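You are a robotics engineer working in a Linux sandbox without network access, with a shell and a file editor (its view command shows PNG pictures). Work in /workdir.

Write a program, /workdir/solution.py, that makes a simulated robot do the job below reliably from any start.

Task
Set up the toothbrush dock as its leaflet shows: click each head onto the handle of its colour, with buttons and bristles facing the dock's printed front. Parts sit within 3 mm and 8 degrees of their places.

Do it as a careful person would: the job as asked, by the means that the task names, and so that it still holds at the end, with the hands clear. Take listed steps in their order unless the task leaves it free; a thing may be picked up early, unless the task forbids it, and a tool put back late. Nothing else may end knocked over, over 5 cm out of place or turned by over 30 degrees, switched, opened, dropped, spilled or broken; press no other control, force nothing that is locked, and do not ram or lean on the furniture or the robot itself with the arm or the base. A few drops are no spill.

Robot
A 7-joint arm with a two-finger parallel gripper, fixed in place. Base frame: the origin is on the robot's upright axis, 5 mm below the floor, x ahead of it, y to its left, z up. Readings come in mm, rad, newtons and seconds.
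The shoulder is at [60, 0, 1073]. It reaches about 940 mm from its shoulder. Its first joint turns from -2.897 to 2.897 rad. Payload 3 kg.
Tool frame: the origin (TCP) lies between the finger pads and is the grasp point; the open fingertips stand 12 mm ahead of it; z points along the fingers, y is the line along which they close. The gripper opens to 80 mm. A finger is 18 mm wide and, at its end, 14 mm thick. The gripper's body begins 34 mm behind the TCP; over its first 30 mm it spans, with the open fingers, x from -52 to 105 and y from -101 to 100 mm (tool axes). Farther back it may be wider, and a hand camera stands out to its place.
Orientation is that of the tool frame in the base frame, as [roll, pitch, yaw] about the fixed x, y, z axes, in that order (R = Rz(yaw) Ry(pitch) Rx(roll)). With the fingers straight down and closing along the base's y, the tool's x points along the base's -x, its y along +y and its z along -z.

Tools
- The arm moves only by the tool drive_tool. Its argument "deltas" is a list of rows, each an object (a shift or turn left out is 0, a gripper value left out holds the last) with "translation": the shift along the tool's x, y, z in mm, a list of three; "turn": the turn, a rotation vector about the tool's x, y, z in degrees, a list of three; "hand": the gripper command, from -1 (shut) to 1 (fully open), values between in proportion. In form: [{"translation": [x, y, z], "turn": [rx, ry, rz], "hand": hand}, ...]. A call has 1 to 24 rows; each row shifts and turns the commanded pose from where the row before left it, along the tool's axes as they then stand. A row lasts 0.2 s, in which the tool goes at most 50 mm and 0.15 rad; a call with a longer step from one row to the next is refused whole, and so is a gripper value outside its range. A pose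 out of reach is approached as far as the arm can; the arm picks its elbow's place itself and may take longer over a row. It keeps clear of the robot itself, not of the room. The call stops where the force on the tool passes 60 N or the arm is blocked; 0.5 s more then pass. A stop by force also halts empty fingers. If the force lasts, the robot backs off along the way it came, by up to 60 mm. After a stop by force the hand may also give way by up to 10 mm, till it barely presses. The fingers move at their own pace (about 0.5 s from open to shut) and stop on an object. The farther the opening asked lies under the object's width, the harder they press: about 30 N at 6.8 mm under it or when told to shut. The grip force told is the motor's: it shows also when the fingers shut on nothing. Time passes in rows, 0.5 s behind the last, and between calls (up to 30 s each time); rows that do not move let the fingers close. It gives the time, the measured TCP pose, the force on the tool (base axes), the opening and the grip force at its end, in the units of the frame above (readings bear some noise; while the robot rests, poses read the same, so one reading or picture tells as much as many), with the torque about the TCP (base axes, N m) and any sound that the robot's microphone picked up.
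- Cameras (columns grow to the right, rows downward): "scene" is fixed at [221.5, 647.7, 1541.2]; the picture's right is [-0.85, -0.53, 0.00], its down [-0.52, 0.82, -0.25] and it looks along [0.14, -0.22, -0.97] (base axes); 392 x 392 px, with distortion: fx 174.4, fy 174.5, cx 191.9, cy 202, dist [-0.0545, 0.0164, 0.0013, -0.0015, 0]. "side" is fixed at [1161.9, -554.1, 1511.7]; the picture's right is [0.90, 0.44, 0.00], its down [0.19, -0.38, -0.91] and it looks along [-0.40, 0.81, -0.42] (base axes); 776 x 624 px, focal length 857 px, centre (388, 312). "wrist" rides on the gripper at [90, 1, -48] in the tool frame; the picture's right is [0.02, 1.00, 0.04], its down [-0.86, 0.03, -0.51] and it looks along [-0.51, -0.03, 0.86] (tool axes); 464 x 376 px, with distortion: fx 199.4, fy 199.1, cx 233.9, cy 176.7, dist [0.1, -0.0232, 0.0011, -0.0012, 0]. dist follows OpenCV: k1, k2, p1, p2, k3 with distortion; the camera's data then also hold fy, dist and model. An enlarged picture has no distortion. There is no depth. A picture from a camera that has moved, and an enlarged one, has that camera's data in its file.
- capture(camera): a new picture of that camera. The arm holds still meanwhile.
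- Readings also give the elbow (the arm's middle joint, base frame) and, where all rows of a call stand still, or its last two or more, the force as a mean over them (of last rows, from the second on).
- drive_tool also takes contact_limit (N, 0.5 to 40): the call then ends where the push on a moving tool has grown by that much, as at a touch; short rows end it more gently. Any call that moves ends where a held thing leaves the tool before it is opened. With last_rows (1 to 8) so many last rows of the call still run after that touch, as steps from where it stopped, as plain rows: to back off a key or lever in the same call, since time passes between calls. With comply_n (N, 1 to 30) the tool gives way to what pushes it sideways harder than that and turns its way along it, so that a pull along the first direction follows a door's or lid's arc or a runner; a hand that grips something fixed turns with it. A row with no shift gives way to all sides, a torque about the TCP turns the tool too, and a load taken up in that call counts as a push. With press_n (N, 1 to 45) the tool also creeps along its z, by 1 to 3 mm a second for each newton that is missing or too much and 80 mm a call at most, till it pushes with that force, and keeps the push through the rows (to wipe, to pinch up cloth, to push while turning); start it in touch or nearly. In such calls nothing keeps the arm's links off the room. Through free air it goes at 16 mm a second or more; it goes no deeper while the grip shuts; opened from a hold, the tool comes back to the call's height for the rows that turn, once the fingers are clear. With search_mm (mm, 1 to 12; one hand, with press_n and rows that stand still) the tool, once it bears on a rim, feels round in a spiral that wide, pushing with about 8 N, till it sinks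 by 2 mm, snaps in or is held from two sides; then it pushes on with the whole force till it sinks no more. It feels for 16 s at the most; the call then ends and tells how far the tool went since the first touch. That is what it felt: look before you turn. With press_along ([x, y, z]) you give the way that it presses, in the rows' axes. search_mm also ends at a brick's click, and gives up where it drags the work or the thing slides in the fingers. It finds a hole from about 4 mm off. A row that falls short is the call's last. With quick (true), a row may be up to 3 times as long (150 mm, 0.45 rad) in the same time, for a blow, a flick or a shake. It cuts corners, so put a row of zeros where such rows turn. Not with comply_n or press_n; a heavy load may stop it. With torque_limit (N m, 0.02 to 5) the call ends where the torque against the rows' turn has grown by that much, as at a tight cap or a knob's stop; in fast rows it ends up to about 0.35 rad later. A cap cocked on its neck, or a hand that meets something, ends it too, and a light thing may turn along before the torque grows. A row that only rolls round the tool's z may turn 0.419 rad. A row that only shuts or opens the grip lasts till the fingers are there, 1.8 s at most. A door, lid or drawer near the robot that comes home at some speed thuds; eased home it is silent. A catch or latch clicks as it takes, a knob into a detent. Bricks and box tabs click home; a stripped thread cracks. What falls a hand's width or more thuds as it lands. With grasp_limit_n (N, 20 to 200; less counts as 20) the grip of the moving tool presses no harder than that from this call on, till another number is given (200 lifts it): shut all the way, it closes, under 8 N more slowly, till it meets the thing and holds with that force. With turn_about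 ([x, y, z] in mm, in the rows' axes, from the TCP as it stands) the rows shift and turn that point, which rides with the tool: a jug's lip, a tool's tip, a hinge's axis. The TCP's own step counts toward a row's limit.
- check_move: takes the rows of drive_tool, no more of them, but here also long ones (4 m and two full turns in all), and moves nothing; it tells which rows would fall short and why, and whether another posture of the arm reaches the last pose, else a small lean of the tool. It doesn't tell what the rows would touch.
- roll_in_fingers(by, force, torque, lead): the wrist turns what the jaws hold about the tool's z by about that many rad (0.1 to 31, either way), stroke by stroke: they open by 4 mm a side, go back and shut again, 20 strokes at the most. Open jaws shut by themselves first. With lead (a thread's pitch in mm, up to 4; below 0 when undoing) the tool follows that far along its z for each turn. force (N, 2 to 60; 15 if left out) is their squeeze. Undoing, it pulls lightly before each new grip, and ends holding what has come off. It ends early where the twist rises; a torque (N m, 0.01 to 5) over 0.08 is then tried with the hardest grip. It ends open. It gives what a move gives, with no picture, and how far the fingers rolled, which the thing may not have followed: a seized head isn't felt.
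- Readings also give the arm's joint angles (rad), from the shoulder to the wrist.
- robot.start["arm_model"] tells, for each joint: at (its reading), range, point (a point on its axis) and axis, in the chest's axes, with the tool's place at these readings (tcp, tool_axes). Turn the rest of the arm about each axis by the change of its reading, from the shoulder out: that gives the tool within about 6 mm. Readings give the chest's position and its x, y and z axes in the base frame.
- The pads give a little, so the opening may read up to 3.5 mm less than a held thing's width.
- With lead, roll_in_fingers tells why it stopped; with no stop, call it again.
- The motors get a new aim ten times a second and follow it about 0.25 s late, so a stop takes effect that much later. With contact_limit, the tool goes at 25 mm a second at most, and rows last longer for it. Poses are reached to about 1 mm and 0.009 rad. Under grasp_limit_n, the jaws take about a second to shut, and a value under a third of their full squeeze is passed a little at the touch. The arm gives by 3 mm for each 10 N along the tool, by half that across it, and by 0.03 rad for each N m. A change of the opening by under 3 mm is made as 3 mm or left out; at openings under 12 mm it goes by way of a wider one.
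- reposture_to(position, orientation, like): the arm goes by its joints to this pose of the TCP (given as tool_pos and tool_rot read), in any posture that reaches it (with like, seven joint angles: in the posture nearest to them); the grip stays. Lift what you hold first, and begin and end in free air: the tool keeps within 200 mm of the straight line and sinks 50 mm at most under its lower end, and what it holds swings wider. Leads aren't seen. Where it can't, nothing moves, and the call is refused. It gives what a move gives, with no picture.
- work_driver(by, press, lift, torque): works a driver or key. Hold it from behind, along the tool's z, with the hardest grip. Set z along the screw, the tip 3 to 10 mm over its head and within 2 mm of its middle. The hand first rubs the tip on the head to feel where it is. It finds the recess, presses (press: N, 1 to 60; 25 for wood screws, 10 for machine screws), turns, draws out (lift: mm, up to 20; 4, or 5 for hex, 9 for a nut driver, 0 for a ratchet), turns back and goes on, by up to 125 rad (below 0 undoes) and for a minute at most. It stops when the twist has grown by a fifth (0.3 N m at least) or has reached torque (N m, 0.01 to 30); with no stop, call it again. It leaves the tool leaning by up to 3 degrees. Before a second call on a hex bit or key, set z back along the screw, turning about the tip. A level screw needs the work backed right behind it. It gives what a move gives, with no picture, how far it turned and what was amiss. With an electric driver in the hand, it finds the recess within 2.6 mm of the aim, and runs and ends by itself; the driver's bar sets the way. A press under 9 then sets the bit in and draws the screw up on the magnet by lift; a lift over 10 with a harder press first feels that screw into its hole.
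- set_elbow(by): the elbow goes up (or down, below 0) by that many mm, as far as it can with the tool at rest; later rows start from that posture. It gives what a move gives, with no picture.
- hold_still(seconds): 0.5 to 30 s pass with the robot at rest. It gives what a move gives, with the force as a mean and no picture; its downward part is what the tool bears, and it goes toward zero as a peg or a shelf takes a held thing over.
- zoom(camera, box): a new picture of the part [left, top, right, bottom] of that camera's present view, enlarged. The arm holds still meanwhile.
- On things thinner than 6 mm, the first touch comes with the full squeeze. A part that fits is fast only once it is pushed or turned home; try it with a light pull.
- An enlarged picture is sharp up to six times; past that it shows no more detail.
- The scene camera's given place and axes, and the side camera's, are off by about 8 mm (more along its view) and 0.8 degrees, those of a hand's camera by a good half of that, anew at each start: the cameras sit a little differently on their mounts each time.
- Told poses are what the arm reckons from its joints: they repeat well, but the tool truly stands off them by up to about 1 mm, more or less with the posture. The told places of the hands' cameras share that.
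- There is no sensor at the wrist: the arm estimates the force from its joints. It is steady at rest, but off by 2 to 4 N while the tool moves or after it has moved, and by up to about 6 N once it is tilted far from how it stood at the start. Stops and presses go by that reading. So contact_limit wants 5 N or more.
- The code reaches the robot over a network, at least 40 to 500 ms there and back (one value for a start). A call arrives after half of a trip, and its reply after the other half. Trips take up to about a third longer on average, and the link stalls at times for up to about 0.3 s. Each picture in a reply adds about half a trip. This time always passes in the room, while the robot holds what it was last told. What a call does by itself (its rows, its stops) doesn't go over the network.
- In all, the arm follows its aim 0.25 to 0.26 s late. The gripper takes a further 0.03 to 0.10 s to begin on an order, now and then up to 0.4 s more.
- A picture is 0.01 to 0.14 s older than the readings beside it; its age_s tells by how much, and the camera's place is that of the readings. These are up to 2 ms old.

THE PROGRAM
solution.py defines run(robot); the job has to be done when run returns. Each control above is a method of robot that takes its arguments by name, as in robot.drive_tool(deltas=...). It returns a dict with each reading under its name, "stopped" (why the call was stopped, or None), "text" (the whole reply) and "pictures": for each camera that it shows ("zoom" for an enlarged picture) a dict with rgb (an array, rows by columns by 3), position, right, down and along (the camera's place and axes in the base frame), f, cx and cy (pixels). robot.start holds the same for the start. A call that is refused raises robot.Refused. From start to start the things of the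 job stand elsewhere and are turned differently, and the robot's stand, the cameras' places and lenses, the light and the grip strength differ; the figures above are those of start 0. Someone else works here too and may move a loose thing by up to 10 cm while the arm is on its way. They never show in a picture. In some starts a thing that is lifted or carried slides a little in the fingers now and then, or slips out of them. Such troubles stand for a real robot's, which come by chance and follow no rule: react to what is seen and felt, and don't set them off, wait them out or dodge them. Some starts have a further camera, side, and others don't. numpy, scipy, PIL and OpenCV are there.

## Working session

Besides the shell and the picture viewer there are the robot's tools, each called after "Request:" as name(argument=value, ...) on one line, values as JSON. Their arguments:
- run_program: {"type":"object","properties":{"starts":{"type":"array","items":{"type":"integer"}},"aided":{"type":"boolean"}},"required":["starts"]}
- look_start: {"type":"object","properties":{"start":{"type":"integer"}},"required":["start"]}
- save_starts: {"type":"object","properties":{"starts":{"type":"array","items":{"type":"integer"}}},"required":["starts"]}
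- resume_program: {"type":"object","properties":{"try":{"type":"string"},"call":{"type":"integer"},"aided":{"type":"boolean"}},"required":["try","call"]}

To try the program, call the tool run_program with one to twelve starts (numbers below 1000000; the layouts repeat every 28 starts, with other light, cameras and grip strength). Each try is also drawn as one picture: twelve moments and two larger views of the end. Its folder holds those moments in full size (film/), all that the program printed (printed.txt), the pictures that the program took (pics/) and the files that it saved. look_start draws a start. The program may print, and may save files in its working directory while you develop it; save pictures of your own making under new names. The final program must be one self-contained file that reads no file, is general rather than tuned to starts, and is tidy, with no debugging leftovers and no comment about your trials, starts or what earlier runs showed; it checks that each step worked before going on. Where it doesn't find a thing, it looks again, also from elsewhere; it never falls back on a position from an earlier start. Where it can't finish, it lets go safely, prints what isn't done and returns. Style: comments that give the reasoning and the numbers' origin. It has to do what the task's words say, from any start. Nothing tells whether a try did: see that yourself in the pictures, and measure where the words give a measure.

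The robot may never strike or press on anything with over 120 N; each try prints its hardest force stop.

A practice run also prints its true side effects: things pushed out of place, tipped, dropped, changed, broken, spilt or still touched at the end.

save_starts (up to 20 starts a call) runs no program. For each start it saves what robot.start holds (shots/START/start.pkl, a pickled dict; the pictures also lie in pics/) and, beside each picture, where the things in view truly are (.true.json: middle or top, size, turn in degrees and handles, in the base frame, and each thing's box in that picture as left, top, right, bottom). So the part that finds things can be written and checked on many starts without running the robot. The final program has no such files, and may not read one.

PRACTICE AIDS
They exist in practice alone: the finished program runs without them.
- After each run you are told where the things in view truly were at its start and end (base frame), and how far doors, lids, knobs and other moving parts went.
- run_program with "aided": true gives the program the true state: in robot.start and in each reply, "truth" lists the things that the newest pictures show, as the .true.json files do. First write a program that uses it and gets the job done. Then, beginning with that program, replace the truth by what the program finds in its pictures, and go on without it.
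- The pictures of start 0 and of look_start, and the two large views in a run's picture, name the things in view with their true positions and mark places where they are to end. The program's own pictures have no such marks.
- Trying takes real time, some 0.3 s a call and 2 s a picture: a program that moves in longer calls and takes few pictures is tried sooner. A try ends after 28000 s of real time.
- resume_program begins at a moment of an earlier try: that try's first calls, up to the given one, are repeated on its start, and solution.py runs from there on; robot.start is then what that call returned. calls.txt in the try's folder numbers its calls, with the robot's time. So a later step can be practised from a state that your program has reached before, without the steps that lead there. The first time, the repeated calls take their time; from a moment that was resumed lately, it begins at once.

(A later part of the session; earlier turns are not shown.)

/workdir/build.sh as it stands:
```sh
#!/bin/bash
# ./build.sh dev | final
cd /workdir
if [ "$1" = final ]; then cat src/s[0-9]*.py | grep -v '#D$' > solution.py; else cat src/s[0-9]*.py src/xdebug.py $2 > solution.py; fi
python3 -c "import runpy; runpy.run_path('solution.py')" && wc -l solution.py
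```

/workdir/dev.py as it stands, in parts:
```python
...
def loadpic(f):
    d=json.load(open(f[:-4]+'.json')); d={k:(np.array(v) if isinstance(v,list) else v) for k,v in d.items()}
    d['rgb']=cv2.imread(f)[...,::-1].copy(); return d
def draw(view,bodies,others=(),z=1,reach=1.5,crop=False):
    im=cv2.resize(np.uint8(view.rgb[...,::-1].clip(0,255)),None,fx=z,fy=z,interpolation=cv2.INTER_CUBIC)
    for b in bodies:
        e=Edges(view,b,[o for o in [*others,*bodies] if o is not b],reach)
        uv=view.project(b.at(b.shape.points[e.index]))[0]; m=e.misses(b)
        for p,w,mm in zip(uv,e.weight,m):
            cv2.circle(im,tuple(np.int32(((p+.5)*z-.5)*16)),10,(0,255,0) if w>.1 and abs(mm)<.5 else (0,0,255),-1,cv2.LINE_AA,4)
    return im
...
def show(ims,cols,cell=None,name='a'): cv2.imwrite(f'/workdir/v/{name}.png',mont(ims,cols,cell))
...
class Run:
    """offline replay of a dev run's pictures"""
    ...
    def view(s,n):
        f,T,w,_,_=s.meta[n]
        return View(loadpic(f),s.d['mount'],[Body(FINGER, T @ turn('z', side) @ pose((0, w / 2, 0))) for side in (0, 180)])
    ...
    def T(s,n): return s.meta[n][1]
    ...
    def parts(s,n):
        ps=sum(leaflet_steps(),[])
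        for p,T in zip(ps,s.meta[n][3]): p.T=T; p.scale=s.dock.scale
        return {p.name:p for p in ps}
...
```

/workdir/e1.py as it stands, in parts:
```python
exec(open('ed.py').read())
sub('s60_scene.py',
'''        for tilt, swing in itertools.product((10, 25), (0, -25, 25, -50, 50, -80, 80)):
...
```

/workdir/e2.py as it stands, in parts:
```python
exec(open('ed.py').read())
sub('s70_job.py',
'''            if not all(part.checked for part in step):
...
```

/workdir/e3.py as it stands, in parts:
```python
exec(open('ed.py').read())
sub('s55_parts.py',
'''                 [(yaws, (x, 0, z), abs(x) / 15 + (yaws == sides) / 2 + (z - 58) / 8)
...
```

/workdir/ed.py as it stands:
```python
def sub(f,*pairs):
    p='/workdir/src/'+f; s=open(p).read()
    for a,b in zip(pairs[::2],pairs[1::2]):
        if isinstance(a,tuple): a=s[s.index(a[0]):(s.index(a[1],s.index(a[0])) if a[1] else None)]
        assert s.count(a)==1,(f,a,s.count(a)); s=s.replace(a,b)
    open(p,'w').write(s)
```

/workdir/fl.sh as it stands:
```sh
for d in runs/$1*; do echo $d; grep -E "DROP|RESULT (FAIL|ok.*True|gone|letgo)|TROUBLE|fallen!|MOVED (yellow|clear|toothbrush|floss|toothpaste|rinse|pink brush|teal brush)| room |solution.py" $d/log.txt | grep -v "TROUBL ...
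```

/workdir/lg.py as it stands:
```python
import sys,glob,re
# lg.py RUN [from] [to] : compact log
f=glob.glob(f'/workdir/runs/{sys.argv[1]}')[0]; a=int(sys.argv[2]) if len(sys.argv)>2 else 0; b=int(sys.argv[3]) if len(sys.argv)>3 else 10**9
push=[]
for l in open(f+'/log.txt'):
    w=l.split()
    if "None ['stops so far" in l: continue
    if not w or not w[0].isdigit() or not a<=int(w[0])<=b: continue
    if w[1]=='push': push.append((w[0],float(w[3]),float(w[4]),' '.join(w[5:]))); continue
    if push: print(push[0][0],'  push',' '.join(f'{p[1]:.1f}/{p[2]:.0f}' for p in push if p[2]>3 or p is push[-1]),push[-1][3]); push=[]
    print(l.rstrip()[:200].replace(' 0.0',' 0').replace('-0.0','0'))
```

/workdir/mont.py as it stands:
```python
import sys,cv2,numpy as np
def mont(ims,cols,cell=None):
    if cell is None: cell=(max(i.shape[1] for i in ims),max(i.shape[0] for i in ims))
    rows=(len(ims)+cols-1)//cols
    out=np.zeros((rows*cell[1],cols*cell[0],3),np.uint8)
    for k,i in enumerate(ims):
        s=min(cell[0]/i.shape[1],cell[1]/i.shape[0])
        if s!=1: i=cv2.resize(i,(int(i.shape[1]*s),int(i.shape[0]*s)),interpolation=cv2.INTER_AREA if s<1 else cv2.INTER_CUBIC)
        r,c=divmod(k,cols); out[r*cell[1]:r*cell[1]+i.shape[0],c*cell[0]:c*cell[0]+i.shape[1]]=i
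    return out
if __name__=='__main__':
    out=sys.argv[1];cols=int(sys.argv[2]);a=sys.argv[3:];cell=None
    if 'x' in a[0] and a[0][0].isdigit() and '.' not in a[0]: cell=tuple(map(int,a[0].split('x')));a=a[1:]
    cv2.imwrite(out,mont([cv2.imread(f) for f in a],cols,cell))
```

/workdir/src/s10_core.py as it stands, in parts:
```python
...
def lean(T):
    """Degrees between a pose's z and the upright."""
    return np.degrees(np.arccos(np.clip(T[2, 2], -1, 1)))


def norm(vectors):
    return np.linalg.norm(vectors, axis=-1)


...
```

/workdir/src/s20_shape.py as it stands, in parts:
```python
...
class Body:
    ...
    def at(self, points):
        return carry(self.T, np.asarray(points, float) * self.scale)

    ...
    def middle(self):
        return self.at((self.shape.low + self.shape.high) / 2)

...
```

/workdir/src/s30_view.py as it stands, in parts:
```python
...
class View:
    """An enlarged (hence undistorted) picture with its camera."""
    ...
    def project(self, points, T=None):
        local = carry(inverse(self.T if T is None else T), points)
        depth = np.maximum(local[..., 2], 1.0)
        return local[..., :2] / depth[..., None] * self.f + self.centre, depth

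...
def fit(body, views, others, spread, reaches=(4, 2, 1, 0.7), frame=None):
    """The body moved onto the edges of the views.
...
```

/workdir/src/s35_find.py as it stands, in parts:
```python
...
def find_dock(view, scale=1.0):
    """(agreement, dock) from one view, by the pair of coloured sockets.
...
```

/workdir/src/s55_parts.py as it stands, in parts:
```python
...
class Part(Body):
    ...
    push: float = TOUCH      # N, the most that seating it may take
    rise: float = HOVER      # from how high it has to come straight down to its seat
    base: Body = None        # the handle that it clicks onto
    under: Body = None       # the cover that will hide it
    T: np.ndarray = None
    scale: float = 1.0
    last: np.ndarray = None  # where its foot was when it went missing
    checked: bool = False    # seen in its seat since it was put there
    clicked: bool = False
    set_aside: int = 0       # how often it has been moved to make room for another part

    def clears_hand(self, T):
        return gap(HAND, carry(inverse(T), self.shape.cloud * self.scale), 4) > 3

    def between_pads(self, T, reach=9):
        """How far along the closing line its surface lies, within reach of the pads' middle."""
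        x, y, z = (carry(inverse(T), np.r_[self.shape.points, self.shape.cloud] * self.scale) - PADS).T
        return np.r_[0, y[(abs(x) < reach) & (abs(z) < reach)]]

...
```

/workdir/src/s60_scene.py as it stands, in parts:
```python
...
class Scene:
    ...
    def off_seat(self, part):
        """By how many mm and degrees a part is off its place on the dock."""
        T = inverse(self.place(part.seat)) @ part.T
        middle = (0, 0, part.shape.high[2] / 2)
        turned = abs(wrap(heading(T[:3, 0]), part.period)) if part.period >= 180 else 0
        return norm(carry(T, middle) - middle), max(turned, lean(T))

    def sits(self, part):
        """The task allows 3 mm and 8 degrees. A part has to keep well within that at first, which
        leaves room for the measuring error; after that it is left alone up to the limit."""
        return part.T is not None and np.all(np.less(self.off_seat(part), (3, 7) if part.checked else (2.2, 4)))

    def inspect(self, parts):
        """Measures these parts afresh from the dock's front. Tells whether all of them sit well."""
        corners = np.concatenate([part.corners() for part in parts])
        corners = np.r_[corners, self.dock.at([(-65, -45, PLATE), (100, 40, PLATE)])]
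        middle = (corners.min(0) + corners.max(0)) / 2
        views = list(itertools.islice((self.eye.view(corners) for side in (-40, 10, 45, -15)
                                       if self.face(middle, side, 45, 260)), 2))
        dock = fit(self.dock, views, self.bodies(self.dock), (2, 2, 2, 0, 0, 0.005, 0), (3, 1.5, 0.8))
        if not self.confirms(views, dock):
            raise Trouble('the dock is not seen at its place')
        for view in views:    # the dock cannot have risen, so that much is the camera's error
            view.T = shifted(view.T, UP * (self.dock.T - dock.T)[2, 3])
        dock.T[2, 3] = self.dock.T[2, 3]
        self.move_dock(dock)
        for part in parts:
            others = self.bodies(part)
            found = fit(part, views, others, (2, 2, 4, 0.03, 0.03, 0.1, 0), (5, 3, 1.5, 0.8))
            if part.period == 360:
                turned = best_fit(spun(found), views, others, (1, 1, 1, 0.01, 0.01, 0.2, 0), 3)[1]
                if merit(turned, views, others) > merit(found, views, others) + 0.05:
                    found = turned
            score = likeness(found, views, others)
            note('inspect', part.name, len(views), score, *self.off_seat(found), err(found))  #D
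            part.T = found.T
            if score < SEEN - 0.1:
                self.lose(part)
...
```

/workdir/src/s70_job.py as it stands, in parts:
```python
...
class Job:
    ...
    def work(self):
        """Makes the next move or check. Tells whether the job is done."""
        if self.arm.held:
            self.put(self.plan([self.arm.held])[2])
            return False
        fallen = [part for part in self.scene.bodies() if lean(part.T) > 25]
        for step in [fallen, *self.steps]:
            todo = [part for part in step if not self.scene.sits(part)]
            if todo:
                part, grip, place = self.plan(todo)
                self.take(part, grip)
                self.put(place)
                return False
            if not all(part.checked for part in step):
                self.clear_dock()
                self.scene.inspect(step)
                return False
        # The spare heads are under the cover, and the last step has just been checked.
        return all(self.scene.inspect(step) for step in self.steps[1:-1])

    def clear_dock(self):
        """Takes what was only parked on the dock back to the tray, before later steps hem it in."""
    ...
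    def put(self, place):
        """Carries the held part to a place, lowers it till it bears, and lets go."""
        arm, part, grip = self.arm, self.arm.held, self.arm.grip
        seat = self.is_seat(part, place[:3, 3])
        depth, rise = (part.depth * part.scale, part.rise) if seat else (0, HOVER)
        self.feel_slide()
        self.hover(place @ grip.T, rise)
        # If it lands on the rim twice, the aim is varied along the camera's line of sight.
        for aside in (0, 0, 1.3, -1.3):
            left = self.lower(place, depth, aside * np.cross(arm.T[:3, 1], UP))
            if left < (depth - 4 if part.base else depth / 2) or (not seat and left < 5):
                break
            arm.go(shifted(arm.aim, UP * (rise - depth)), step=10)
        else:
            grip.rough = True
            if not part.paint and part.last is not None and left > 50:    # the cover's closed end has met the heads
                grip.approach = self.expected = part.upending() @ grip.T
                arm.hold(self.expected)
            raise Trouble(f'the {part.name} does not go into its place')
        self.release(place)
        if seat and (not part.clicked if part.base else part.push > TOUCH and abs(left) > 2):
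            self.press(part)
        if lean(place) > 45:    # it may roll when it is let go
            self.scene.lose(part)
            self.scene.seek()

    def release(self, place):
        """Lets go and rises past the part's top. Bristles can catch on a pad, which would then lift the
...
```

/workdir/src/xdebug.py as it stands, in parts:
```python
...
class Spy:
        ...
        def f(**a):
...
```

```bash
cd /workdir && python3 - <<'E'
exec(open('ed.py').read())
sub('s60_scene.py',('    def sits(self, part):','    def inspect'),'''    def sits(self, part):
        """The task allows 3 mm and 8 degrees. A part has to keep well within that at first, which leaves
        room for the measuring error. Where seating it again would not help, it may go up to the limit."""
        settled = part.checked or part.clicked or part.seatings > 2
        return part.T is not None and np.all(np.less(self.off_seat(part), (3, 7) if settled else (2.2, 4.5)))

''',
"""            found = fit(part, views, others, (2, 2, 4, 0.03, 0.03, 0.1, 0), (5, 3, 1.5, 0.8))
""","""            # Few edges tell a round part's turn, so it is left quite free, lest the expected one prevail.
            found = fit(part, views, others, (2, 2, 4, 0.03, 0.03, 1, 0), (5, 3, 1.5, 0.8, 0.6, 0.6))
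""")
sub('s55_parts.py',"    clicked: bool = False\n","    clicked: bool = False\n    seatings: int = 0        # how often it has been put there\n")
sub('s70_job.py',"""                self.clear_dock()
                self.scene.inspect(step)
""","""                self.clear_dock()
                for part in step:    # the fingers may have brushed one that was checked before
                    part.checked = False
                self.scene.inspect(step)
""",
"""        self.release(place)
        if seat and""","""        self.release(place)
        part.seatings += seat
        if seat and""",
"""        if lean(place) > 45:    # it may roll when it is let go
""","""        if lean(place) > 45 or (grip.rough and part.period == 360):    # it may have rolled, free or in the fingers
""")
E
sed -i 's/    clicked: bool = False\n    seatings/X/' src/s55_parts.py; sed -n 22,27p src/s55_parts.py; ./build.sh dev; cat fault.sh; cat src/xfault.py
```

```text
    last: np.ndarray = None  # where its foot was when it went missing
    checked: bool = False    # seen in its seat since it was put there
    clicked: bool = False
    seatings: int = 0        # how often it has been put there
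    set_aside: int = 0       # how often it has been moved to make room for another part

2128 solution.py
./build.sh dev src/xfault.py; echo "DROPS=dict($1)" >> solution.py; python3 -c "import runpy; runpy.run_path('solution.py')"


# ---- fault injection: every part in DROPS is dropped so many times somewhere between its home and its seat
import random
_travel=Scene.travel
FAULT={'armed':None,'rng':None}
def travel(self,T):
    arm=self.arm
    if arm.held and FAULT['armed'] is arm.held:
        FAULT['armed']=None
        way=self.room().route(T); k=FAULT['rng'].randrange(len(way)+1)
        arm.drive(way[:k]); note('DROP',arm.held.name,k,len(way),self.dock.own(arm.held.T[:3,3]))
        arm.jaws(arm.width+12); arm.jaws(0); arm.robot.hold_still(seconds=2)
        raise Trouble('the held thing left the tool')
    return _travel(self,T)
Scene.travel=travel
def seek(self):
    places=[part.last for part in self.missing() if part.last is not None]
    if not places: return _seek(self)
    places+=list(self.dock.at([(-390,30,0),(-150,30,0)]))
    while places and self.missing(): self.look_round(np.r_[places.pop(0)[:2],self.dock.T[2,3]+70])
    for p in self.missing(): note('RESULT gone',p.name); self.parts.remove(p)
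_seek=Scene.seek; Scene.seek=seek
_do=Job.do
def do(self):
    s=self.scene; rng=FAULT['rng']=random.Random(int(self.arm.robot.start['pictures']['wrist']['rgb'].sum()))
    self.take_stock(); order=list(self.parts); s.parts=list(order); home={p:p.T for p in order}
    for part in order:
        k=DROPS.get(part.name.split()[-1],0)
        for i in range(max(k,1)):
            if k<0 or part not in s.parts or part.clicked or part.base and not s.sits(part.base): break
            self.steps=[[part]]; FAULT['armed']=part if k else None; n=DEBUG['n']
            try:
                if i:
                    c,g,T=s.room(part).best_move(self.takes(part),[standing(home[part][:3,3],y) for y in range(0,360,30)])
                    try: self.take(part,g); self.put(T)
                    except Trouble: self.back_off()
                else: stock=self.take_stock; self.take_stock=lambda: setattr(self,'take_stock',stock)
                _do(self); note('RESULT ok',part.name,bool(k),DEBUG['n']-n)
            except Trouble as e:
                note('RESULT FAIL',part.name,bool(k),e)
                try: self.let_go()
                except Trouble as e: note('RESULT letgo',e)
                if self.arm.held: return
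                for p in list(s.parts):
                    if p.T is not None and (p is part or lean(p.T)>25): s.clouds.append(p.cloud()); s.parts.remove(p); s.add_clutter()
Job.do=do
```

```bash
cd /workdir && bash fault.sh "head=1,cover=-1,tube=-1,box=-1,cup=-1,handle=0"
```

```text
2175 solution.py
```

Request:
run_program(starts=[43,44,45,70], aided=true)

```text
start 43: the program ran to its end; ended at 10 s after 3 calls; force stops 0; side effects: none; picture: runs/037_start43/film.png
truly, at the start (base frame, mm): toothbrush dock middle [611.0, 191.0, 841.0], turned -44.0 degrees; teal toothbrush handle middle [384.0, 537.0, 894.0], turned 50.0 degrees; pink toothbrush handle middle [333.0, 573.0, 894.0], turned -58.0 degrees; yellow brush head middle [376.0, 412.0, 855.0], turned -101.0 degrees; yellow brush head middle [290.0, 494.0, 855.0], turned 150.0 degrees; clear brush cover middle [433.0, 485.0, 863.0], turned 38.0 degrees; floss box middle [404.0, 388.0, 844.0], turned -92.0 degrees; toothpaste tube middle [459.0, 368.0, 878.0], turned -54.0 degrees; rinse cup middle [483.0, 435.0, 858.0], turned -114.0 degrees; teal brush head middle [304.0, 450.0, 855.0], turned 39.0 degrees; pink brush head middle [358.0, 448.0, 855.0], turned -58.0 degrees; toothbrush tray middle [392.0, 472.0, 828.0], turned -35.0 degrees; sponge middle [358.0, 795.0, 834.0]
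truly, at the end (base frame, mm): toothbrush dock middle [611.0, 191.0, 841.0], turned -44.0 degrees; teal toothbrush handle middle [384.0, 537.0, 894.0], turned 50.0 degrees; pink toothbrush handle middle [333.0, 573.0, 894.0], turned -58.0 degrees; yellow brush head middle [376.0, 412.0, 855.0], turned -101.0 degrees; yellow brush head middle [290.0, 494.0, 855.0], turned 150.0 degrees; clear brush cover middle [433.0, 485.0, 863.0], turned 38.0 degrees; floss box middle [404.0, 388.0, 844.0], turned -92.0 degrees; toothpaste tube middle [459.0, 368.0, 878.0], turned -54.0 degrees; rinse cup middle [483.0, 435.0, 858.0], turned -114.0 degrees; teal brush head middle [304.0, 450.0, 855.0], turned 39.0 degrees; pink brush head middle [358.0, 448.0, 855.0], turned -58.0 degrees
Stopped: the dock shows in too few views to calibrate the hand camera.
Not done: the right yellow head has not been seen in its place.
Not done: the left yellow head has not been seen in its place.
Not done: the cover has not been seen in its place.
Not done: the toothpaste tube has not been seen in its place.
Not done: the floss box has not been seen in its place.
Not done: the cup has not been seen in its place.
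Not done: the teal handle has not been seen in its place.
Not done: the pink handle has not been seen in its place.
Not done: the teal head has not been seen in its place.
Not done: the pink head has not been seen in its place.

start 44: the program ran to its end; ended at 1309 s after 627 calls; force stops 0; side effects: dock head teal is still touched; picture: runs/037_start44/film.png
truly, at the start (base frame, mm): toothbrush dock middle [648.0, -101.0, 838.0], turned -96.0 degrees; teal toothbrush handle middle [629.0, 304.0, 891.0], turned -112.0 degrees; pink toothbrush handle middle [617.0, 365.0, 891.0], turned -147.0 degrees; yellow brush head middle [508.0, 351.0, 852.0], turned 127.0 degrees; yellow brush head middle [515.0, 271.0, 852.0], turned -91.0 degrees; clear brush cover middle [651.0, 248.0, 860.0], turned -92.0 degrees; floss box middle [534.0, 191.0, 841.0], turned 50.0 degrees; toothpaste tube middle [564.0, 132.0, 875.0], turned -132.0 degrees; rinse cup middle [660.0, 157.0, 855.0], turned -147.0 degrees; teal brush head middle [516.0, 221.0, 852.0], turned -162.0 degrees; pink brush head middle [507.0, 313.0, 852.0], turned -9.0 degrees; toothbrush tray middle [589.0, 252.0, 825.0], turned -79.0 degrees; tumbler middle [783.0, 115.0, 861.0], turned -131.0 degrees; printer power key middle [841.0, -26.0, 859.0], slid to -0.0 (shut 0.0, open 2.0); scale tare button middle [755.0, 244.0, 834.0], slid to -0.0 (shut 0.0, open 2.0); next name key middle [851.0, -58.0, 859.0], slid to -0.0 (shut 0.0, open 2.0)
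truly, at the end (base frame, mm): toothbrush dock middle [645.0, -101.0, 838.0], turned -97.0 degrees; teal toothbrush handle middle [660.0, -57.0, 906.0], turned -96.0 degrees; pink toothbrush handle middle [653.0, -112.0, 906.0], turned -99.0 degrees; yellow brush head middle [660.0, -167.0, 876.0], turned -96.0 degrees; yellow brush head middle [657.0, -190.0, 876.0], turned -97.0 degrees; clear brush cover middle [652.0, 248.0, 860.0], turned -92.0 degrees; floss box middle [535.0, 192.0, 841.0], turned 50.0 degrees; toothpaste tube middle [564.0, 132.0, 875.0], turned -132.0 degrees; rinse cup middle [660.0, 157.0, 855.0], turned -147.0 degrees; teal brush head middle [626.0, -115.0, 1161.0], turned -146.0 degrees; pink brush head middle [507.0, 313.0, 852.0], turned -9.0 degrees; next name key middle [851.0, -58.0, 859.0], slid to -0.0 (shut 0.0, open 2.0); printer power key middle [841.0, -26.0, 859.0], slid to -0.0 (shut 0.0, open 2.0); print key middle [861.0, -91.0, 859.0], slid to -0.0 (shut 0.0, open 2.0); tumbler middle [783.0, 115.0, 861.0], turned -131.0 degrees; teaspoon middle [814.0, 40.0, 822.0], turned 15.0 degrees
truly, parts that move: printer power key slides from 0 (shut) to 2 (open) mm: -0 at the start, -0 to -0 on the way, -0 at the end; scale tare button slides from 0 (shut) to 2 (open) mm: -0 at the start, -0 to -0 on the way, -0 at the end; next name key slides from 0 (shut) to 2 (open) mm: -0 at the start, -0 to -0 on the way, -0 at the end; print key slides from 0 (shut) to 2 (open) mm: -0 at the start, -0 to -0 on the way, -0 at the end; soap dispenser pump slides from 0 (shut) to 13 (open) mm: -0 at the start, -0 to -0 on the way, -0 at the end; left drawer slides from 0 (shut) to 340 (open) mm: 0 at the start, 0 to 0 on the way, 0 at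 the end; tape cover turns from 0 (shut) to 115 (open) degrees: -0 at the start, -0 to -0 on the way, -0 at the end
Stopped: there is no free place to set the teal head down.
Not done: the cover has not been seen in its place.
Not done: the toothpaste tube has not been seen in its place.
Not done: the floss box has not been seen in its place.
Not done: the cup has not been seen in its place.
Not done: the teal head has not been seen in its place.
Not done: the pink head has not been seen in its place.

start 45: the program ran to its end; ended at 465 s after 225 calls; force stops 0; side effects: dock spare is still touched; picture: runs/037_start45/film.png
truly, at the start (base frame, mm): toothbrush dock middle [505.0, 549.0, 844.0], turned -22.0 degrees; teal toothbrush handle middle [190.0, 780.0, 899.0], turned 66.0 degrees; pink toothbrush handle middle [133.0, 813.0, 899.0], turned -95.0 degrees; yellow brush head middle [103.0, 686.0, 859.0], turned 23.0 degrees; yellow brush head middle [144.0, 689.0, 859.0], turned -59.0 degrees; clear brush cover middle [234.0, 727.0, 867.0], turned 126.0 degrees; floss box middle [254.0, 644.0, 847.0], turned 1.0 degrees; toothpaste tube middle [281.0, 607.0, 883.0], turned 58.0 degrees; rinse cup middle [321.0, 684.0, 862.0], turned 85.0 degrees; teal brush head middle [73.0, 709.0, 859.0], turned 179.0 degrees; pink brush head middle [175.0, 659.0, 859.0], turned -114.0 degrees
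truly, at the end (base frame, mm): toothbrush dock middle [504.0, 548.0, 844.0], turned -22.0 degrees; teal toothbrush handle middle [190.0, 780.0, 899.0], turned 66.0 degrees; pink toothbrush handle middle [133.0, 813.0, 899.0], turned -95.0 degrees; yellow brush head middle [599.0, 536.0, 884.0], turned -22.0 degrees; yellow brush head middle [513.0, 519.0, 1160.0], turned -172.0 degrees; clear brush cover middle [234.0, 727.0, 867.0], turned 126.0 degrees; floss box middle [254.0, 644.0, 847.0], turned 1.0 degrees; toothpaste tube middle [281.0, 607.0, 883.0], turned 58.0 degrees; rinse cup middle [321.0, 684.0, 862.0], turned 85.0 degrees; teal brush head middle [73.0, 709.0, 859.0], turned 179.0 degrees; pink brush head middle [175.0, 659.0, 859.0], turned -114.0 degrees; printer power key middle [642.0, 685.0, 864.0], slid to -0.0 (shut 0.0, open 2.0); next name key middle [675.0, 692.0, 864.0], slid to -0.0 (shut 0.0, open 2.0); print key middle [708.0, 700.0, 864.0], slid to -0.0 (shut 0.0, open 2.0); teaspoon middle [527.0, 731.0, 826.0], turned 60.0 degrees; label printer middle [681.0, 751.0, 841.0], turned 12.0 degrees
truly, parts that move: printer power key slides from 0 (shut) to 2 (open) mm: -0 at the start, -0 to -0 on the way, -0 at the end; next name key slides from 0 (shut) to 2 (open) mm: -0 at the start, -0 to -0 on the way, -0 at the end; left drawer slides from 0 (shut) to 340 (open) mm: 0 at the start, 0 to 0 on the way, 0 at the end; print key slides from 0 (shut) to 2 (open) mm: -0 at the start, -0 to -0 on the way, -0 at the end; scale tare button slides from 0 (shut) to 2 (open) mm: -0 at the start, -0 to -0 on the way, -0 at the end; soap dispenser pump slides from 0 (shut) to 13 (open) mm: -0 at the start, -0 to -0 on the way, -0 at the end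; thermometer key slides from 0 (shut) to 1 (open) mm: -0 at the start, -0 to -0 on the way, -0 at the end; tape cover turns from 0 (shut) to 115 (open) degrees: -0 at the start, -0 to -0 on the way, -0 at the end
Stopped: there is no free place to set the left yellow head down.
Not done: the left yellow head has not been seen in its place.
Not done: the cover has not been seen in its place.
Not done: the toothpaste tube has not been seen in its place.
Not done: the floss box has not been seen in its place.
Not done: the cup has not been seen in its place.
Not done: the teal handle has not been seen in its place.
Not done: the pink handle has not been seen in its place.
Not done: the teal head has not been seen in its place.
Not done: the pink head has not been seen in its place.

start 70: the program ran to its end; ended at 1667 s after 744 calls; force stops 0; side effects: dock head teal is still touched; picture: runs/037_start70/film.png
truly, at the start (base frame, mm): toothbrush dock middle [650.0, 149.0, 842.0], turned -62.0 degrees; teal toothbrush handle middle [493.0, 465.0, 893.0], turned -46.0 degrees; pink toothbrush handle middle [472.0, 522.0, 893.0], turned -135.0 degrees; yellow brush head middle [363.0, 502.0, 856.0], turned 129.0 degrees; yellow brush head middle [408.0, 365.0, 856.0], turned -156.0 degrees; clear brush cover middle [511.0, 383.0, 864.0], turned -136.0 degrees; floss box middle [444.0, 348.0, 845.0], turned -71.0 degrees; toothpaste tube middle [457.0, 290.0, 878.0], turned -38.0 degrees; rinse cup middle [539.0, 322.0, 859.0], turned -73.0 degrees; teal brush head middle [392.0, 464.0, 856.0], turned -18.0 degrees; pink brush head middle [415.0, 420.0, 856.0], turned -104.0 degrees; toothbrush tray middle [463.0, 409.0, 830.0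], turned -70.0 degrees; tumbler middle [712.0, 417.0, 863.0], turned -61.0 degrees; printer power key middle [796.0, 267.0, 864.0], slid to -0.0 (shut 0.0, open 2.0); scale tare button middle [618.0, 492.0, 839.0], slid to -0.0 (shut 0.0, open 2.0); next name key middle [809.0, 236.0, 864.0], slid to -0.0 (shut 0.0, open 2.0)
truly, at the end (base frame, mm): toothbrush dock middle [647.0, 148.0, 842.0], turned -63.0 degrees; teal toothbrush handle middle [418.0, 483.0, 893.0], turned -61.0 degrees; pink toothbrush handle middle [659.0, 144.0, 909.0], turned -60.0 degrees; yellow brush head middle [684.0, 52.0, 847.0], turned 95.0 degrees; yellow brush head middle [695.0, 104.0, 879.0], turned -61.0 degrees; clear brush cover middle [608.0, 148.0, 879.0], turned 42.0 degrees; floss box middle [366.0, 461.0, 845.0], turned -78.0 degrees; toothpaste tube middle [449.0, 461.0, 878.0], turned -32.0 degrees; rinse cup middle [597.0, 244.0, 874.0], turned -30.0 degrees; teal brush head middle [611.0, 107.0, 1156.0], turned -81.0 degrees; pink brush head middle [591.0, 187.0, 871.0], turned 134.0 degrees; print key middle [821.0, 204.0, 864.0], slid to -0.0 (shut 0.0, open 2.0); next name key middle [809.0, 236.0, 864.0], slid to -0.0 (shut 0.0, open 2.0); printer power key middle [796.0, 267.0, 864.0], slid to -0.0 (shut 0.0, open 2.0); label printer middle [867.0, 239.0, 842.0], turned -68.0 degrees; teaspoon middle [752.0, 329.0, 828.0], turned 48.0 degrees
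truly, parts that move: printer power key slides from 0 (shut) to 2 (open) mm: -0 at the start, -0 to -0 on the way, -0 at the end; scale tare button slides from 0 (shut) to 2 (open) mm: -0 at the start, -0 to -0 on the way, -0 at the end; next name key slides from 0 (shut) to 2 (open) mm: -0 at the start, -0 to -0 on the way, -0 at the end; print key slides from 0 (shut) to 2 (open) mm: -0 at the start, -0 to -0 on the way, -0 at the end; left drawer slides from 0 (shut) to 340 (open) mm: 0 at the start, 0 to 0 on the way, 0 at the end; soap dispenser pump slides from 0 (shut) to 13 (open) mm: -0 at the start, -0 to -0 on the way, -0 at the end; tape cover turns from 0 (shut) to 115 (open) degrees: -0 at the start, -0 to -0 on the way, -0 at the end; thermometer key slides from 0 (shut) to 2 (open) mm: -0 at the start, -0 to -0 on the way, -0 at the end
Stopped: there is no free place to set the teal head down.
Not done: the right yellow head has not been seen in its place.
Not done: the cover has not been seen in its place.
Not done: the toothpaste tube has not been seen in its place.
Not done: the floss box has not been seen in its place.
Not done: the cup has not been seen in its place.
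Not done: the teal handle has not been seen in its place.
Not done: the teal head has not been seen in its place.
Not done: the pink head has not been seen in its place.
```

```bash
cd /workdir && cat runs/037_start43/log.txt; bash fl.sh 037_start4[45] 130 30; bash fl.sh 037_start70 130 50; python3 lg.py 037_start45 205 230; cp runs/037_start43/pics/*zoom.png v/a.png 2>/dev/null; ls runs/037_start43/pics/
```

```text
3 end 9.06 1.65 1
runs/037_start44
63 fallen! left head 4 0.37 err 253.7 130.1 -21.5 yaw 46 tilt 62/0
75 fallen! pink head 5 0.72 err 109.6 54.7 11.4 yaw 143 tilt 19/0
115 DROP right head 28 38 [17.1 -8.9 152]
122 MOVED head [555 -104 822] -33 90
145 fallen! right head 5 0.93 err 1.2 0.1 -1.7 yaw 0 tilt 90/90
179 MOVED head [622 -38 868] 67 0
237 ok right head True 137
251 DROP left head 38 42 [64.8 23.6 117.4]
260 MOVED head [664 -166 876] -97 0
355 MOVED dock [645 -101 838] -97 0
422 ok left head True 185
509 TROUBLE something near the teal head has been moved
553 DROP teal head 6 29 [-303.5 -166.1 167.7]
560 MOVED teal head [487 198 827] 136 101
585 fallen! teal head 5 0.92 err -0.4 0.2 -2.1 yaw -0 tilt 101/101
600 TROUBLE the teal head has slid so far that the hand would not be free
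607 TROUBLE there is no free place to set the teal head down
627 FAIL teal head True there is no free place to set the teal head down
627 letgo there is no free place to set the teal head down
runs/037_start45
70 DROP right head 14 40 [-271.7 -6.5 147.3]
77 MOVED head [237 645 905] 10 0
99 fallen! right head 5 0.92 err -0.4 0 -0.8 yaw 2 tilt 0/0
141 ok right head True 85
155 DROP left head 26 36 [-11 19.3 146.9]
163 MOVED head [469 686 827] -128 87
185 fallen! left head 5 0.86 err 0.7 0.1 -0.3 yaw -1 tilt 88/87
199 TROUBLE the left head has slid so far that the hand would not be free
205 TROUBLE there is no free place to set the left head down
225 FAIL left head True there is no free place to set the left head down
225 letgo there is no free place to set the left head down
runs/037_start70
70 DROP right head 34 38 [87.9 24.6 116.7]
77 MOVED head [687 52 847] 95 92
101 fallen! right head 5 0.73 err -0.4 0.3 -0.8 yaw 0 tilt 92/92
101 TROUBLE there is no free way to move the right head
119 FAIL right head True there is no free way to move the right head
133 DROP left head 40 42 [63.5 24.1 92.3]
140 MOVED head [698 104 879] -61 0
178 MOVED dock [648 148 842] -63 0
204 ok left head True 85
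249 MOVED tray [461 406 830] -69 0
300 DROP teal head 15 30 [-276.4 -52 188.9]
308 MOVED teal head [440 314 832] -73 98
331 room teal handle 498 [165 -20 0 0 103.3] [-415.7 -53.3 3]
364 TROUBLE the teal head is no longer where it was
391 fallen! teal head 5 0.90 err -0.7 -0.2 -0.4 yaw 0 tilt 97/98
391 room tube 42 [0 -30 0 0 86.9] [-382.5 -31.7 2.9]
420 room pink head 2 [-180 10 0 -2.8 57] [-62 -34 20]
450 room floss box 3 [-90 -50 0 0 35.7] [-420.1 -108.4 2.9]
478 room cover 25 [90 -20 0 0 71.5] [-17.5 -35 20]
509 room cup 89 [0 -10 0 0 61.8] [-112 0 20]
555 TROUBLE the teal head has slid so far that the hand would not be free
589 MOVED teal head [463 412 831] -151 96
619 fallen! teal head 5 0.93 err -0.7 0.2 -0.6 yaw -0 tilt 95/96
649 MOVED teal head [529 325 830] 6 90
682 fallen! teal head 5 0.50 err -108.8 153.7 48.9 yaw 24 tilt 19/90
703 fallen! teal head 5 0.94 err -0.2 0.4 -0.3 yaw -2 tilt 90/90
717 TROUBLE the teal head has slid so far that the hand would not be free
724 TROUBLE there is no free place to set the teal head down
744 FAIL teal head True there is no free place to set the teal head down
744 letgo there is no free place to set the teal head down
205 confirm 0.87
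205 dock anew 0 0 [504.0 547.8 819.3]
205 plan left yellow head 1 inf None None None
205 TROUBLE there is no free place to set the left yellow head down
211 confirm 0.86
211 dock anew 0 0 [504.1 547.9 819.3]
211 plan left yellow head 1 inf None None None
211 TROUBLE there is no free place to set the left yellow head down
217 confirm 0.86
217 dock anew 0 0 [504.2 547.7 819.3]
217 plan left yellow head 1 inf None None None
217 TROUBLE there is no free place to set the left yellow head down
223 confirm 0.87
223 dock anew 0 0 [504.1 547.7 819.3]
223 plan left yellow head 1 inf None None None
223 TROUBLE there is no free place to set the left yellow head down
225 RESULT FAIL left yellow head True there is no free place to set the left yellow head down
225 RESULT letgo there is no free place to set the left yellow head down
225 end 521.22 88.89 74
000_scene.json
000_scene.png
000_side.json
000_side.png
000_wrist.json
000_wrist.png
004_zoom.json
004_zoom.png
```

```bash
cd /workdir && python3 lg.py 037_start45 185 199; python3 lg.py 037_start44 585 600;  python3 lg.py 037_start70 540 562; python3 lg.py 037_start70 703 717; cat > t7.py <<'E'
exec(open('dev.py').read())
ims=[cv2.imread('runs/037_start43/pics/004_zoom.png')]
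for name,n,p in (('037_start45',199,'left yellow head'),('037_start44',600,'teal head'),('037_start70',555,'teal head'),('037_start70',717,'teal head')):
    r=Run(name); k=[k for k in r.ns if k<=n][-2]; P=r.parts(n)[p]; ims.append(draw(r.view(k),[P]))
show(ims,3)
E
python3 t7.py
```

```text
185 fallen! left yellow head 5 0.86 err 0.7 0.1 -0.3 yaw -1 tilt 88/87
185 plan left yellow head 1 42.00 [-55.0 87.8 -1.0 1.4 21.1] [-18.2 -68.3 28.4] 87.84
190  see [0.3 -0.2 -0.2 0.5 0.4 0.1] 0.81 err 0.7 -0.1 0.7 yaw -1 tilt 88/87
193  see [0.7 -1.0 0 0 0 0.1] 0.69 err 0.7 -0.1 0.5 yaw -1 tilt 88/87
196  shut 14.10 14.71 26.70
199 MOVED teaspoon 2.83 [529.0 733.0 826.0] [527.0 731.0 826.0] 60.00 0 tcp [467.9 507.2 900.9]
199  held [1.0 -0.2 -0.3 0.1 -0.1 25.6] 0.79 err 0.4 -0.5 -0.1 yaw -0 tilt 88/87 14.10 26.30
199 TROUBLE the left yellow head has slid so far that the hand would not be free
585 fallen! teal head 5 0.92 err -0.4 0.2 -2.1 yaw -0 tilt 101/101
585 plan teal head 1 47.18 [0.0 -100.6 4.5 -2.9 58.0] [-417.9 -170.3 20.7] 100.62
589  review cover 0.59 33.63
590  see [-0.2 -0.1 -1.3 0.3 -0.1 -0.6] 0.93 err 0.9 0.4 -0.9 yaw 0 tilt 101/101
593  see [0.1 -0.1 0.2 0.1 0.4 -0.3] 0.90 err 0.7 0.3 -0.6 yaw -0 tilt 100/101
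596  shut 12.00 12.77 27.00
600  held [1.8 -1.7 -0.3 -2.6 -1.1 -11.0] 0.78 err 0.3 0.1 -0.6 yaw 26 tilt 101/101 12.00 27.30
600 TROUBLE the teal head has slid so far that the hand would not be free
544  see [0.4 -0.3 -0.3 -0.5 0.4 0.4] 0.94 err -0.8 -0.9 -0.3 yaw -0 tilt 98/98
547  see [0.0 0 0 0.1 -0.1 0.4] 0.86 err -0.8 -0.9 -0.3 yaw -0 tilt 98/98
550  shut 11.20 12.56 27.80
555  held [-13.5 -0.4 -1.6 -0.3 13.2 0] 0.87 err 0.9 -0.1 0.4 yaw 1 tilt 13/14 11.20 26.80
555 TROUBLE the teal head has slid so far that the hand would not be free
562 confirm 0.83
562 dock anew 0 0 [646.5 148.8 819.6]
562 plan teal head 1 12.15 [-90.1 -80.8 0.2 -9.2 59.0] [-273.0 -42.3 2.9] 00
703 fallen! teal head 5 0.94 err -0.2 0.4 -0.3 yaw -2 tilt 90/90
703 plan teal head 1 41.61 [160.0 -72.6 -5.6 2.0 19.4] [-298.1 -67.2 9.9] 89.56
707  review toothpaste tube 0.67 6.50
708  see [-0.6 0.1 -0.5 0.2 0.7 -0.2] 0.87 err -0.3 0.9 -0.1 yaw 0 tilt 90/90
711  see [0.2 0 -0.4 0 -0.1 -0.6] 0.60 err -0.3 1.2 -0.2 yaw -0 tilt 90/90
714  shut 12.50 13.50 25.80
717  held [-1.0 -1.2 -0.1 -0.4 0.5 -13.4] 0.74 err -1.8 -0.3 -0.4 yaw 4 tilt 90/89 12.50 26.10
717 TROUBLE the teal head has slid so far that the hand would not be free
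```

View /workdir/v/a.png

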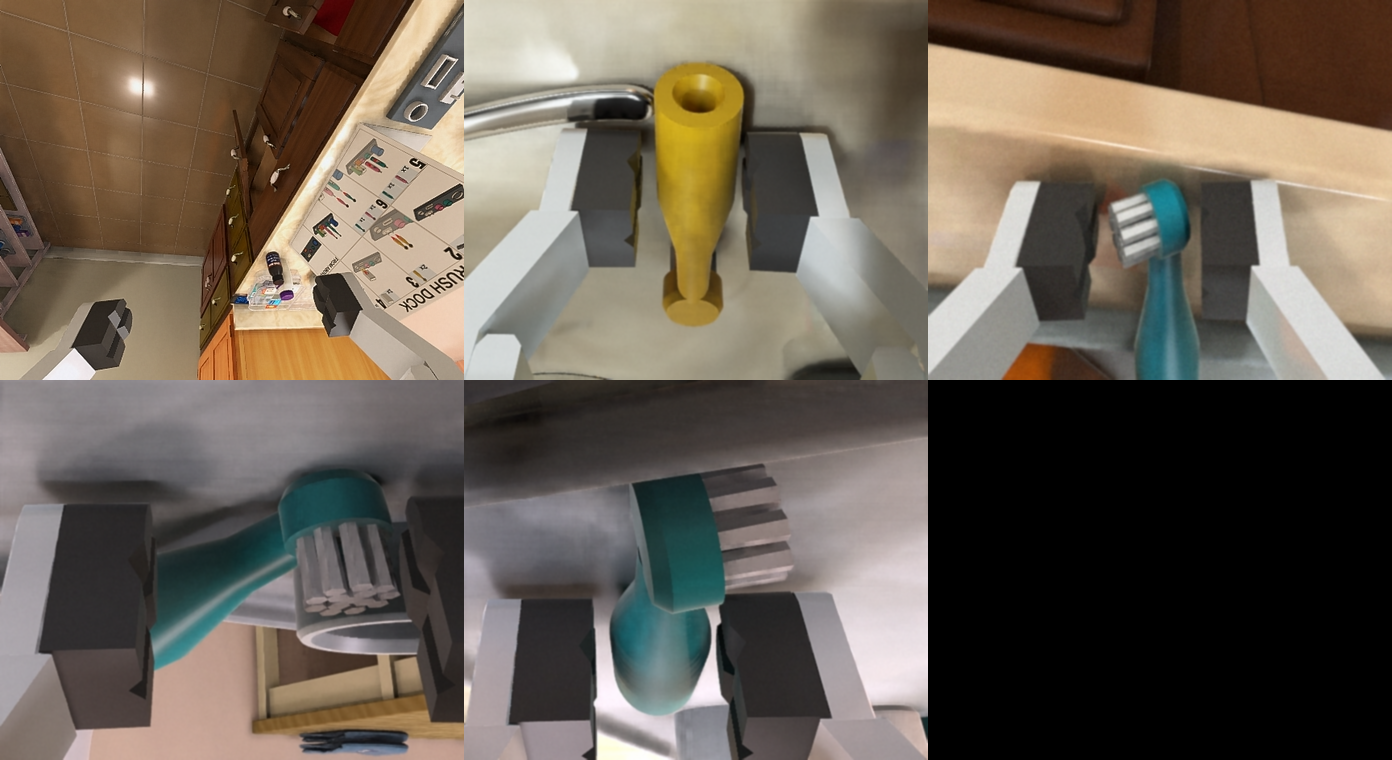

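```bash
cd /workdir && python3 - <<'E'
exec(open('dev.py').read())
v=View(loadpic('runs/037_start43/pics/004_zoom.png')); s,d=find_dock(v); print(s,d.T[:3,3],norm(d.T[:3,3]-v.eye),v.project(d.middle())[0]/v.size)
E
python3 lg.py 037_start44 251 422 | cut -c1-170 | grep -v "confirm\| see \|fallen?" | head -70; echo; python3 lg.py 037_start44 500 512 | cut -c1-150;  python3 lg.py 037_start44 50 100 | grep "found\|fallen" | cut -c1-100
```

```text
0.5759203021255805 [1857.22  534.25  370.48] 1848.0132827890354 [0.94 0.54]
251 DROP left yellow head 38 42 [64.8 23.6 117.4]
254 TROUBLE the held thing left the tool
258 unwind [-0.3 -0.4 0 2.3 0 1.2 0] [-0.3 -0.4 0 2.2 0 1.3 0]  21.1|joint angles: [-0.271, -0.443, 005, 2.239, 003, 1.344, 005]|elbow: [1.1, 16.0, 1394.2]|chest position
260 MOVED yellow brush head 24.08 [662.0 -190.0 876.0] [664.0 -166.0 876.0] -97.00 0 tcp [609.6 -73.5 1068.6]
262 dock anew 0 0 [648.5 -100.4 814.1]
273 found left yellow head 3 0.61 err 4.6 0.7 -7.8 yaw -51 tilt 0/0
283 found left yellow head 5 0.70 err 1.3 -0.1 -4.2 yaw 7 tilt 0/0
283 tray 0.69 [587.5 261.9 813.4] []
283 plan left yellow head 1 4.81 [-180.0 0 0 -2.9 58.9] [64.0 24.0 28.0] 00
294  shut 12.30 12.77 27.30
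297  held [-0.9 -1.1 0 -1.2 0.9 0] 0.85 err 1.2 2.8 -3.9 yaw 0 tilt 2/2 12.30 27.10
298  base [-0.3 -1.3 0 0 0 -0.2] 0.88
300  held [-1.1 -2.0 0.3 -2.0 1.0 0] 0.68 err 0.2 3.5 -3.5 yaw 0 tilt 1/1 12.30 26.80
301  base [-0.5 -1.7 -0.1 0 0 -0.2] 0.88
306   push -2.9/6 -2.9/11 -2.7/17 0.3/6 0.2/12 0.2/17 [1.8 -0.4]
341 inspect left yellow head 2 0.89 0.64 9.62 err 1.7 -0.3 -0.8 yaw 10 tilt 0/0
341 plan left yellow head 1 5.24 [-180.0 0 0 -2.9 58.9] [64.0 24.0 28.0] 00
352  shut 12.00 12.77 26.90
355 MOVED toothbrush dock 3.00 [648.0 -101.0 838.0] [645.0 -101.0 838.0] -97.00 0 tcp [663.0 -165.8 948.6]
355  held [-0.1 -1.2 0.3 -1.7 0.1 0] 0.85 err 0.8 1.0 -0.7 yaw 0 tilt 2/3 12.00 27.10
356  base [-0.6 -2.3 -0.1 0 0 -0.3] 0.86
358  held [0.8 -1.8 0.6 -2.1 -0.9 -0.1] 0.77 err 0.9 0.9 -0.4 yaw 0 tilt 1/1 12.00 26.90
359  base [-0.5 -2.8 -0.1 0 0 -0.2] 0.84
364   push 0.1/5 0.1/10 0.1/16 [0.2 -0.5]
382 inspect left yellow head 2 0.91 0.20 7.47 err 1.7 -0.2 -1.0 yaw 8 tilt 0/0
382 plan left yellow head 1 4.97 [-180.0 0 0 -2.9 58.9] [64.0 24.0 28.0] 00
393  shut 12.10 12.77 27.20
396  held [0.3 0.9 0.4 0.3 -0.3 0] 0.81 err 0.2 0.6 -0.1 yaw -1 tilt 1/2 12.00 27.20
397  base [-0.6 -0.9 -0.2 0 0 -0.1] 0.90
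399  held [1.3 1.2 0.1 0.7 -1.2 0] 0.78 err -0.2 -0.1 -0.4 yaw -0 tilt 1/2 12.00 26.70
400  base [-0.7 -1.1 -0.2 0 0 -0.1] 0.88
405   push 9.6/3 0.7/4 0.7/11 0.7/16 [0.4 -0.5]
422 inspect left yellow head 2 0.92 0.18 1.42 err 1.2 -0.2 -0.9 yaw 1 tilt 0/0
422 RESULT ok left yellow head True 185
422 plan teal handle 1 3.89 [60.0 -20.0 0 0 108.8] [-45.0 10.0 20.0] 00

505 confirm 0.89
505 inspect pink handle 2 0.88 0.76 0.21 err 1.3 -0.4 0.4 yaw 2 tilt 0/0
505 RESULT ok pink handle False 42
505 plan teal head 1 4.38 [90.0 -10.0 0 0 58.9] [-45.0 10.0 142.0] 00
509  review pink head 00 63.84
509 TROUBLE something near the teal head has been moved
56 found teal handle 5 0.83 err 0.6 1.4 -1.8 yaw 0 tilt 0/0
56 found pink handle 5 0.83 err 0.3 1.5 -1.3 yaw 1 tilt 0/0
56 found toothpaste tube 5 0.79 err -0.4 -0.1 -1.6 yaw 1 tilt 0/0
56 found cup 5 0.80 err 0.7 1.3 -1.4 yaw -8 tilt 0/0
56 found right yellow head 5 0.90 err -0.6 0.6 -0.9 yaw 3 tilt 0/0
56 found left yellow head 5 0.20 err 245.6 128.6 -1.6 yaw 175 tilt 0/0
56 found teal head 5 0.81 err -0.2 0.5 -1.5 yaw -1 tilt 0/0
56 found pink head 5 0.43 err 104.2 58.3 -0.4 yaw -171 tilt 0/0
56 found floss box 5 0.96 err 0.2 1.0 -2.2 yaw -0 tilt 0/0
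56 found cover 5 0.78 err 0.1 0.7 -2.3 yaw 0 tilt 0/0
56 fallen? left yellow head 0.48 err 259.6 116.3 -19.0 yaw -65 tilt 81/0
63 fallen! left yellow head 4 0.37 err 253.7 130.1 -21.5 yaw 46 tilt 62/0
63 fallen? pink head 0.78 err 112.1 54.2 2.0 yaw 84 tilt 17/0
75 fallen! pink head 5 0.72 err 109.6 54.7 11.4 yaw 143 tilt 19/0
87 found left yellow head 3 0.85 err 0.3 1.6 -1.9 yaw 5 tilt 0/0
100 found left yellow head 5 0.83 err 0.5 0.1 -1.4 yaw 1 tilt 0/0
```

```bash
cd /workdir && python3 lg.py 037_start70 133 204 | cut -c1-190 | grep -v "confirm\|fallen?" | head -30; echo;  python3 lg.py 037_start70 562 590 | cut -c1-190 | grep -v "confirm\|fallen?"
```

```text
133 DROP left yellow head 40 42 [63.5 24.1 92.3]
136 TROUBLE the held thing left the tool
140 MOVED yellow brush head 62.04 [687.0 52.0 847.0] [698.0 104.0 879.0] -61.00 0 tcp [609.4 159.1 1069.9]
142 dock anew 0 0 [649.0 149.0 819.6]
153 found left yellow head 3 0.85 err 3.0 2.6 -6.5 yaw -3 tilt 0/0
163 found left yellow head 5 0.70 err -0.4 1.0 -3.8 yaw 1 tilt 0/0
163 tray 0.79 [461.0 407.6 818.8] []
163 plan left yellow head 1 2.23 [0.0 0 0 -2.8 57.0] [64.0 24.0 28.0] 02
169  see [0.6 0.3 0.5 0 0 0.5] 0.82 err 0.2 0.6 -3.3 yaw 2 tilt 0/0
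172  see [1.1 0.1 1.4 0 0 1.1] 0.86 err 0.8 -0.3 -1.9 yaw 3 tilt 0/0
175  shut 11.40 12.36 43.10
178 MOVED toothbrush dock 2.24 [650.0 149.0 842.0] [648.0 148.0 842.0] -63.00 0 tcp [696.3 104.8 952.5]
178  held [0.5 -1.3 -0.1 -1.9 -0.6 -0.1] 0.82 err 1.0 -1.0 -2.6 yaw -1 tilt 2/3 11.40 43.30
179  base [-0.1 -1.9 -0.1 0 0 -0.3] 0.92
181  held [0.4 -1.9 0 -2.4 -0.5 0] 0.86 err 1.0 -1.0 -3.0 yaw -1 tilt 1/1 11.40 43.30
182  base [-0.1 -2.0 0 0 0 -0.2] 0.92
187   push -2.0/4 -2.0/8 -2.0/13 [0.2 -0.4]
204 inspect left yellow head 2 0.94 0.62 2.17 err -0.5 0.1 -0.2 yaw 1 tilt 0/0
204 RESULT ok left yellow head True 85
204 plan teal handle 1 3.48 [15.0 -20.0 0 0 103.3] [-45.0 10.0 20.0] 02

562 dock anew 0 0 [646.5 148.8 819.6]
562 plan teal head 1 12.15 [-90.1 -80.8 0.2 -9.2 59.0] [-273.0 -42.3 2.9] 00
565  held [-21.5 -0.9 0.8 -0.8 21.5 -0.1] 0.87 err 0 4.1 0.8 yaw 0 tilt 22/14 11.20 27.00
565 TROUBLE the teal head has slid so far that the hand would not be free
572 dock anew 0 0 [646.6 148.5 819.6]
572 plan teal head 1 20.34 [-90.0 -81.3 0.1 -9.1 59.0] [-356.0 -55.9 9.7] 86.56
575  held [-2.3 17.9 6.3 19.4 1.0 4.5] 0.77 err 0.3 -8.8 -7.2 yaw 14 tilt 67/87 11.20 26.90
577  held [-2.0 14.8 4.6 15.9 1.3 3.0] 0.77 err -1.7 -5.8 -6.9 yaw 11 tilt 90/105 11.20 27.10
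582   push -1.8/2 [-0.1 -0.0]
589 MOVED teal brush head 17.03 [463.0 411.0 848.0] [463.0 412.0 831.0] -151.00 96 tcp [335.6 382.2 1169.6]
```

```bash
cd /workdir && cat > t7.py <<'E'
exec(open('dev.py').read())
r=Run('037_start44'); ims=[]
for n in (341,382):
    nx=[k for k in r.ns if k>n][0]; P=r.parts(nx); p=P['left yellow head']; q=P['right yellow head']
    for k in [k for k in r.ns if k<=n][-2:]:
        v=r.view(k); f=fit(p,[v],[],(2,2,2,0,0,0,0)); g=fit(q,[v],[],(2,2,2,0,0,0,0)); im=draw(v,[f,g],z=6); u=np.int32(v.project(f.at((12,0,52)))[0]*6); ims.append(im[max(u[1]-200,0):u[1]+200,max(u[0]-280,0):u[0]+280])
show(ims,2)
E
python3 t7.py
```

```text
(no output)
```

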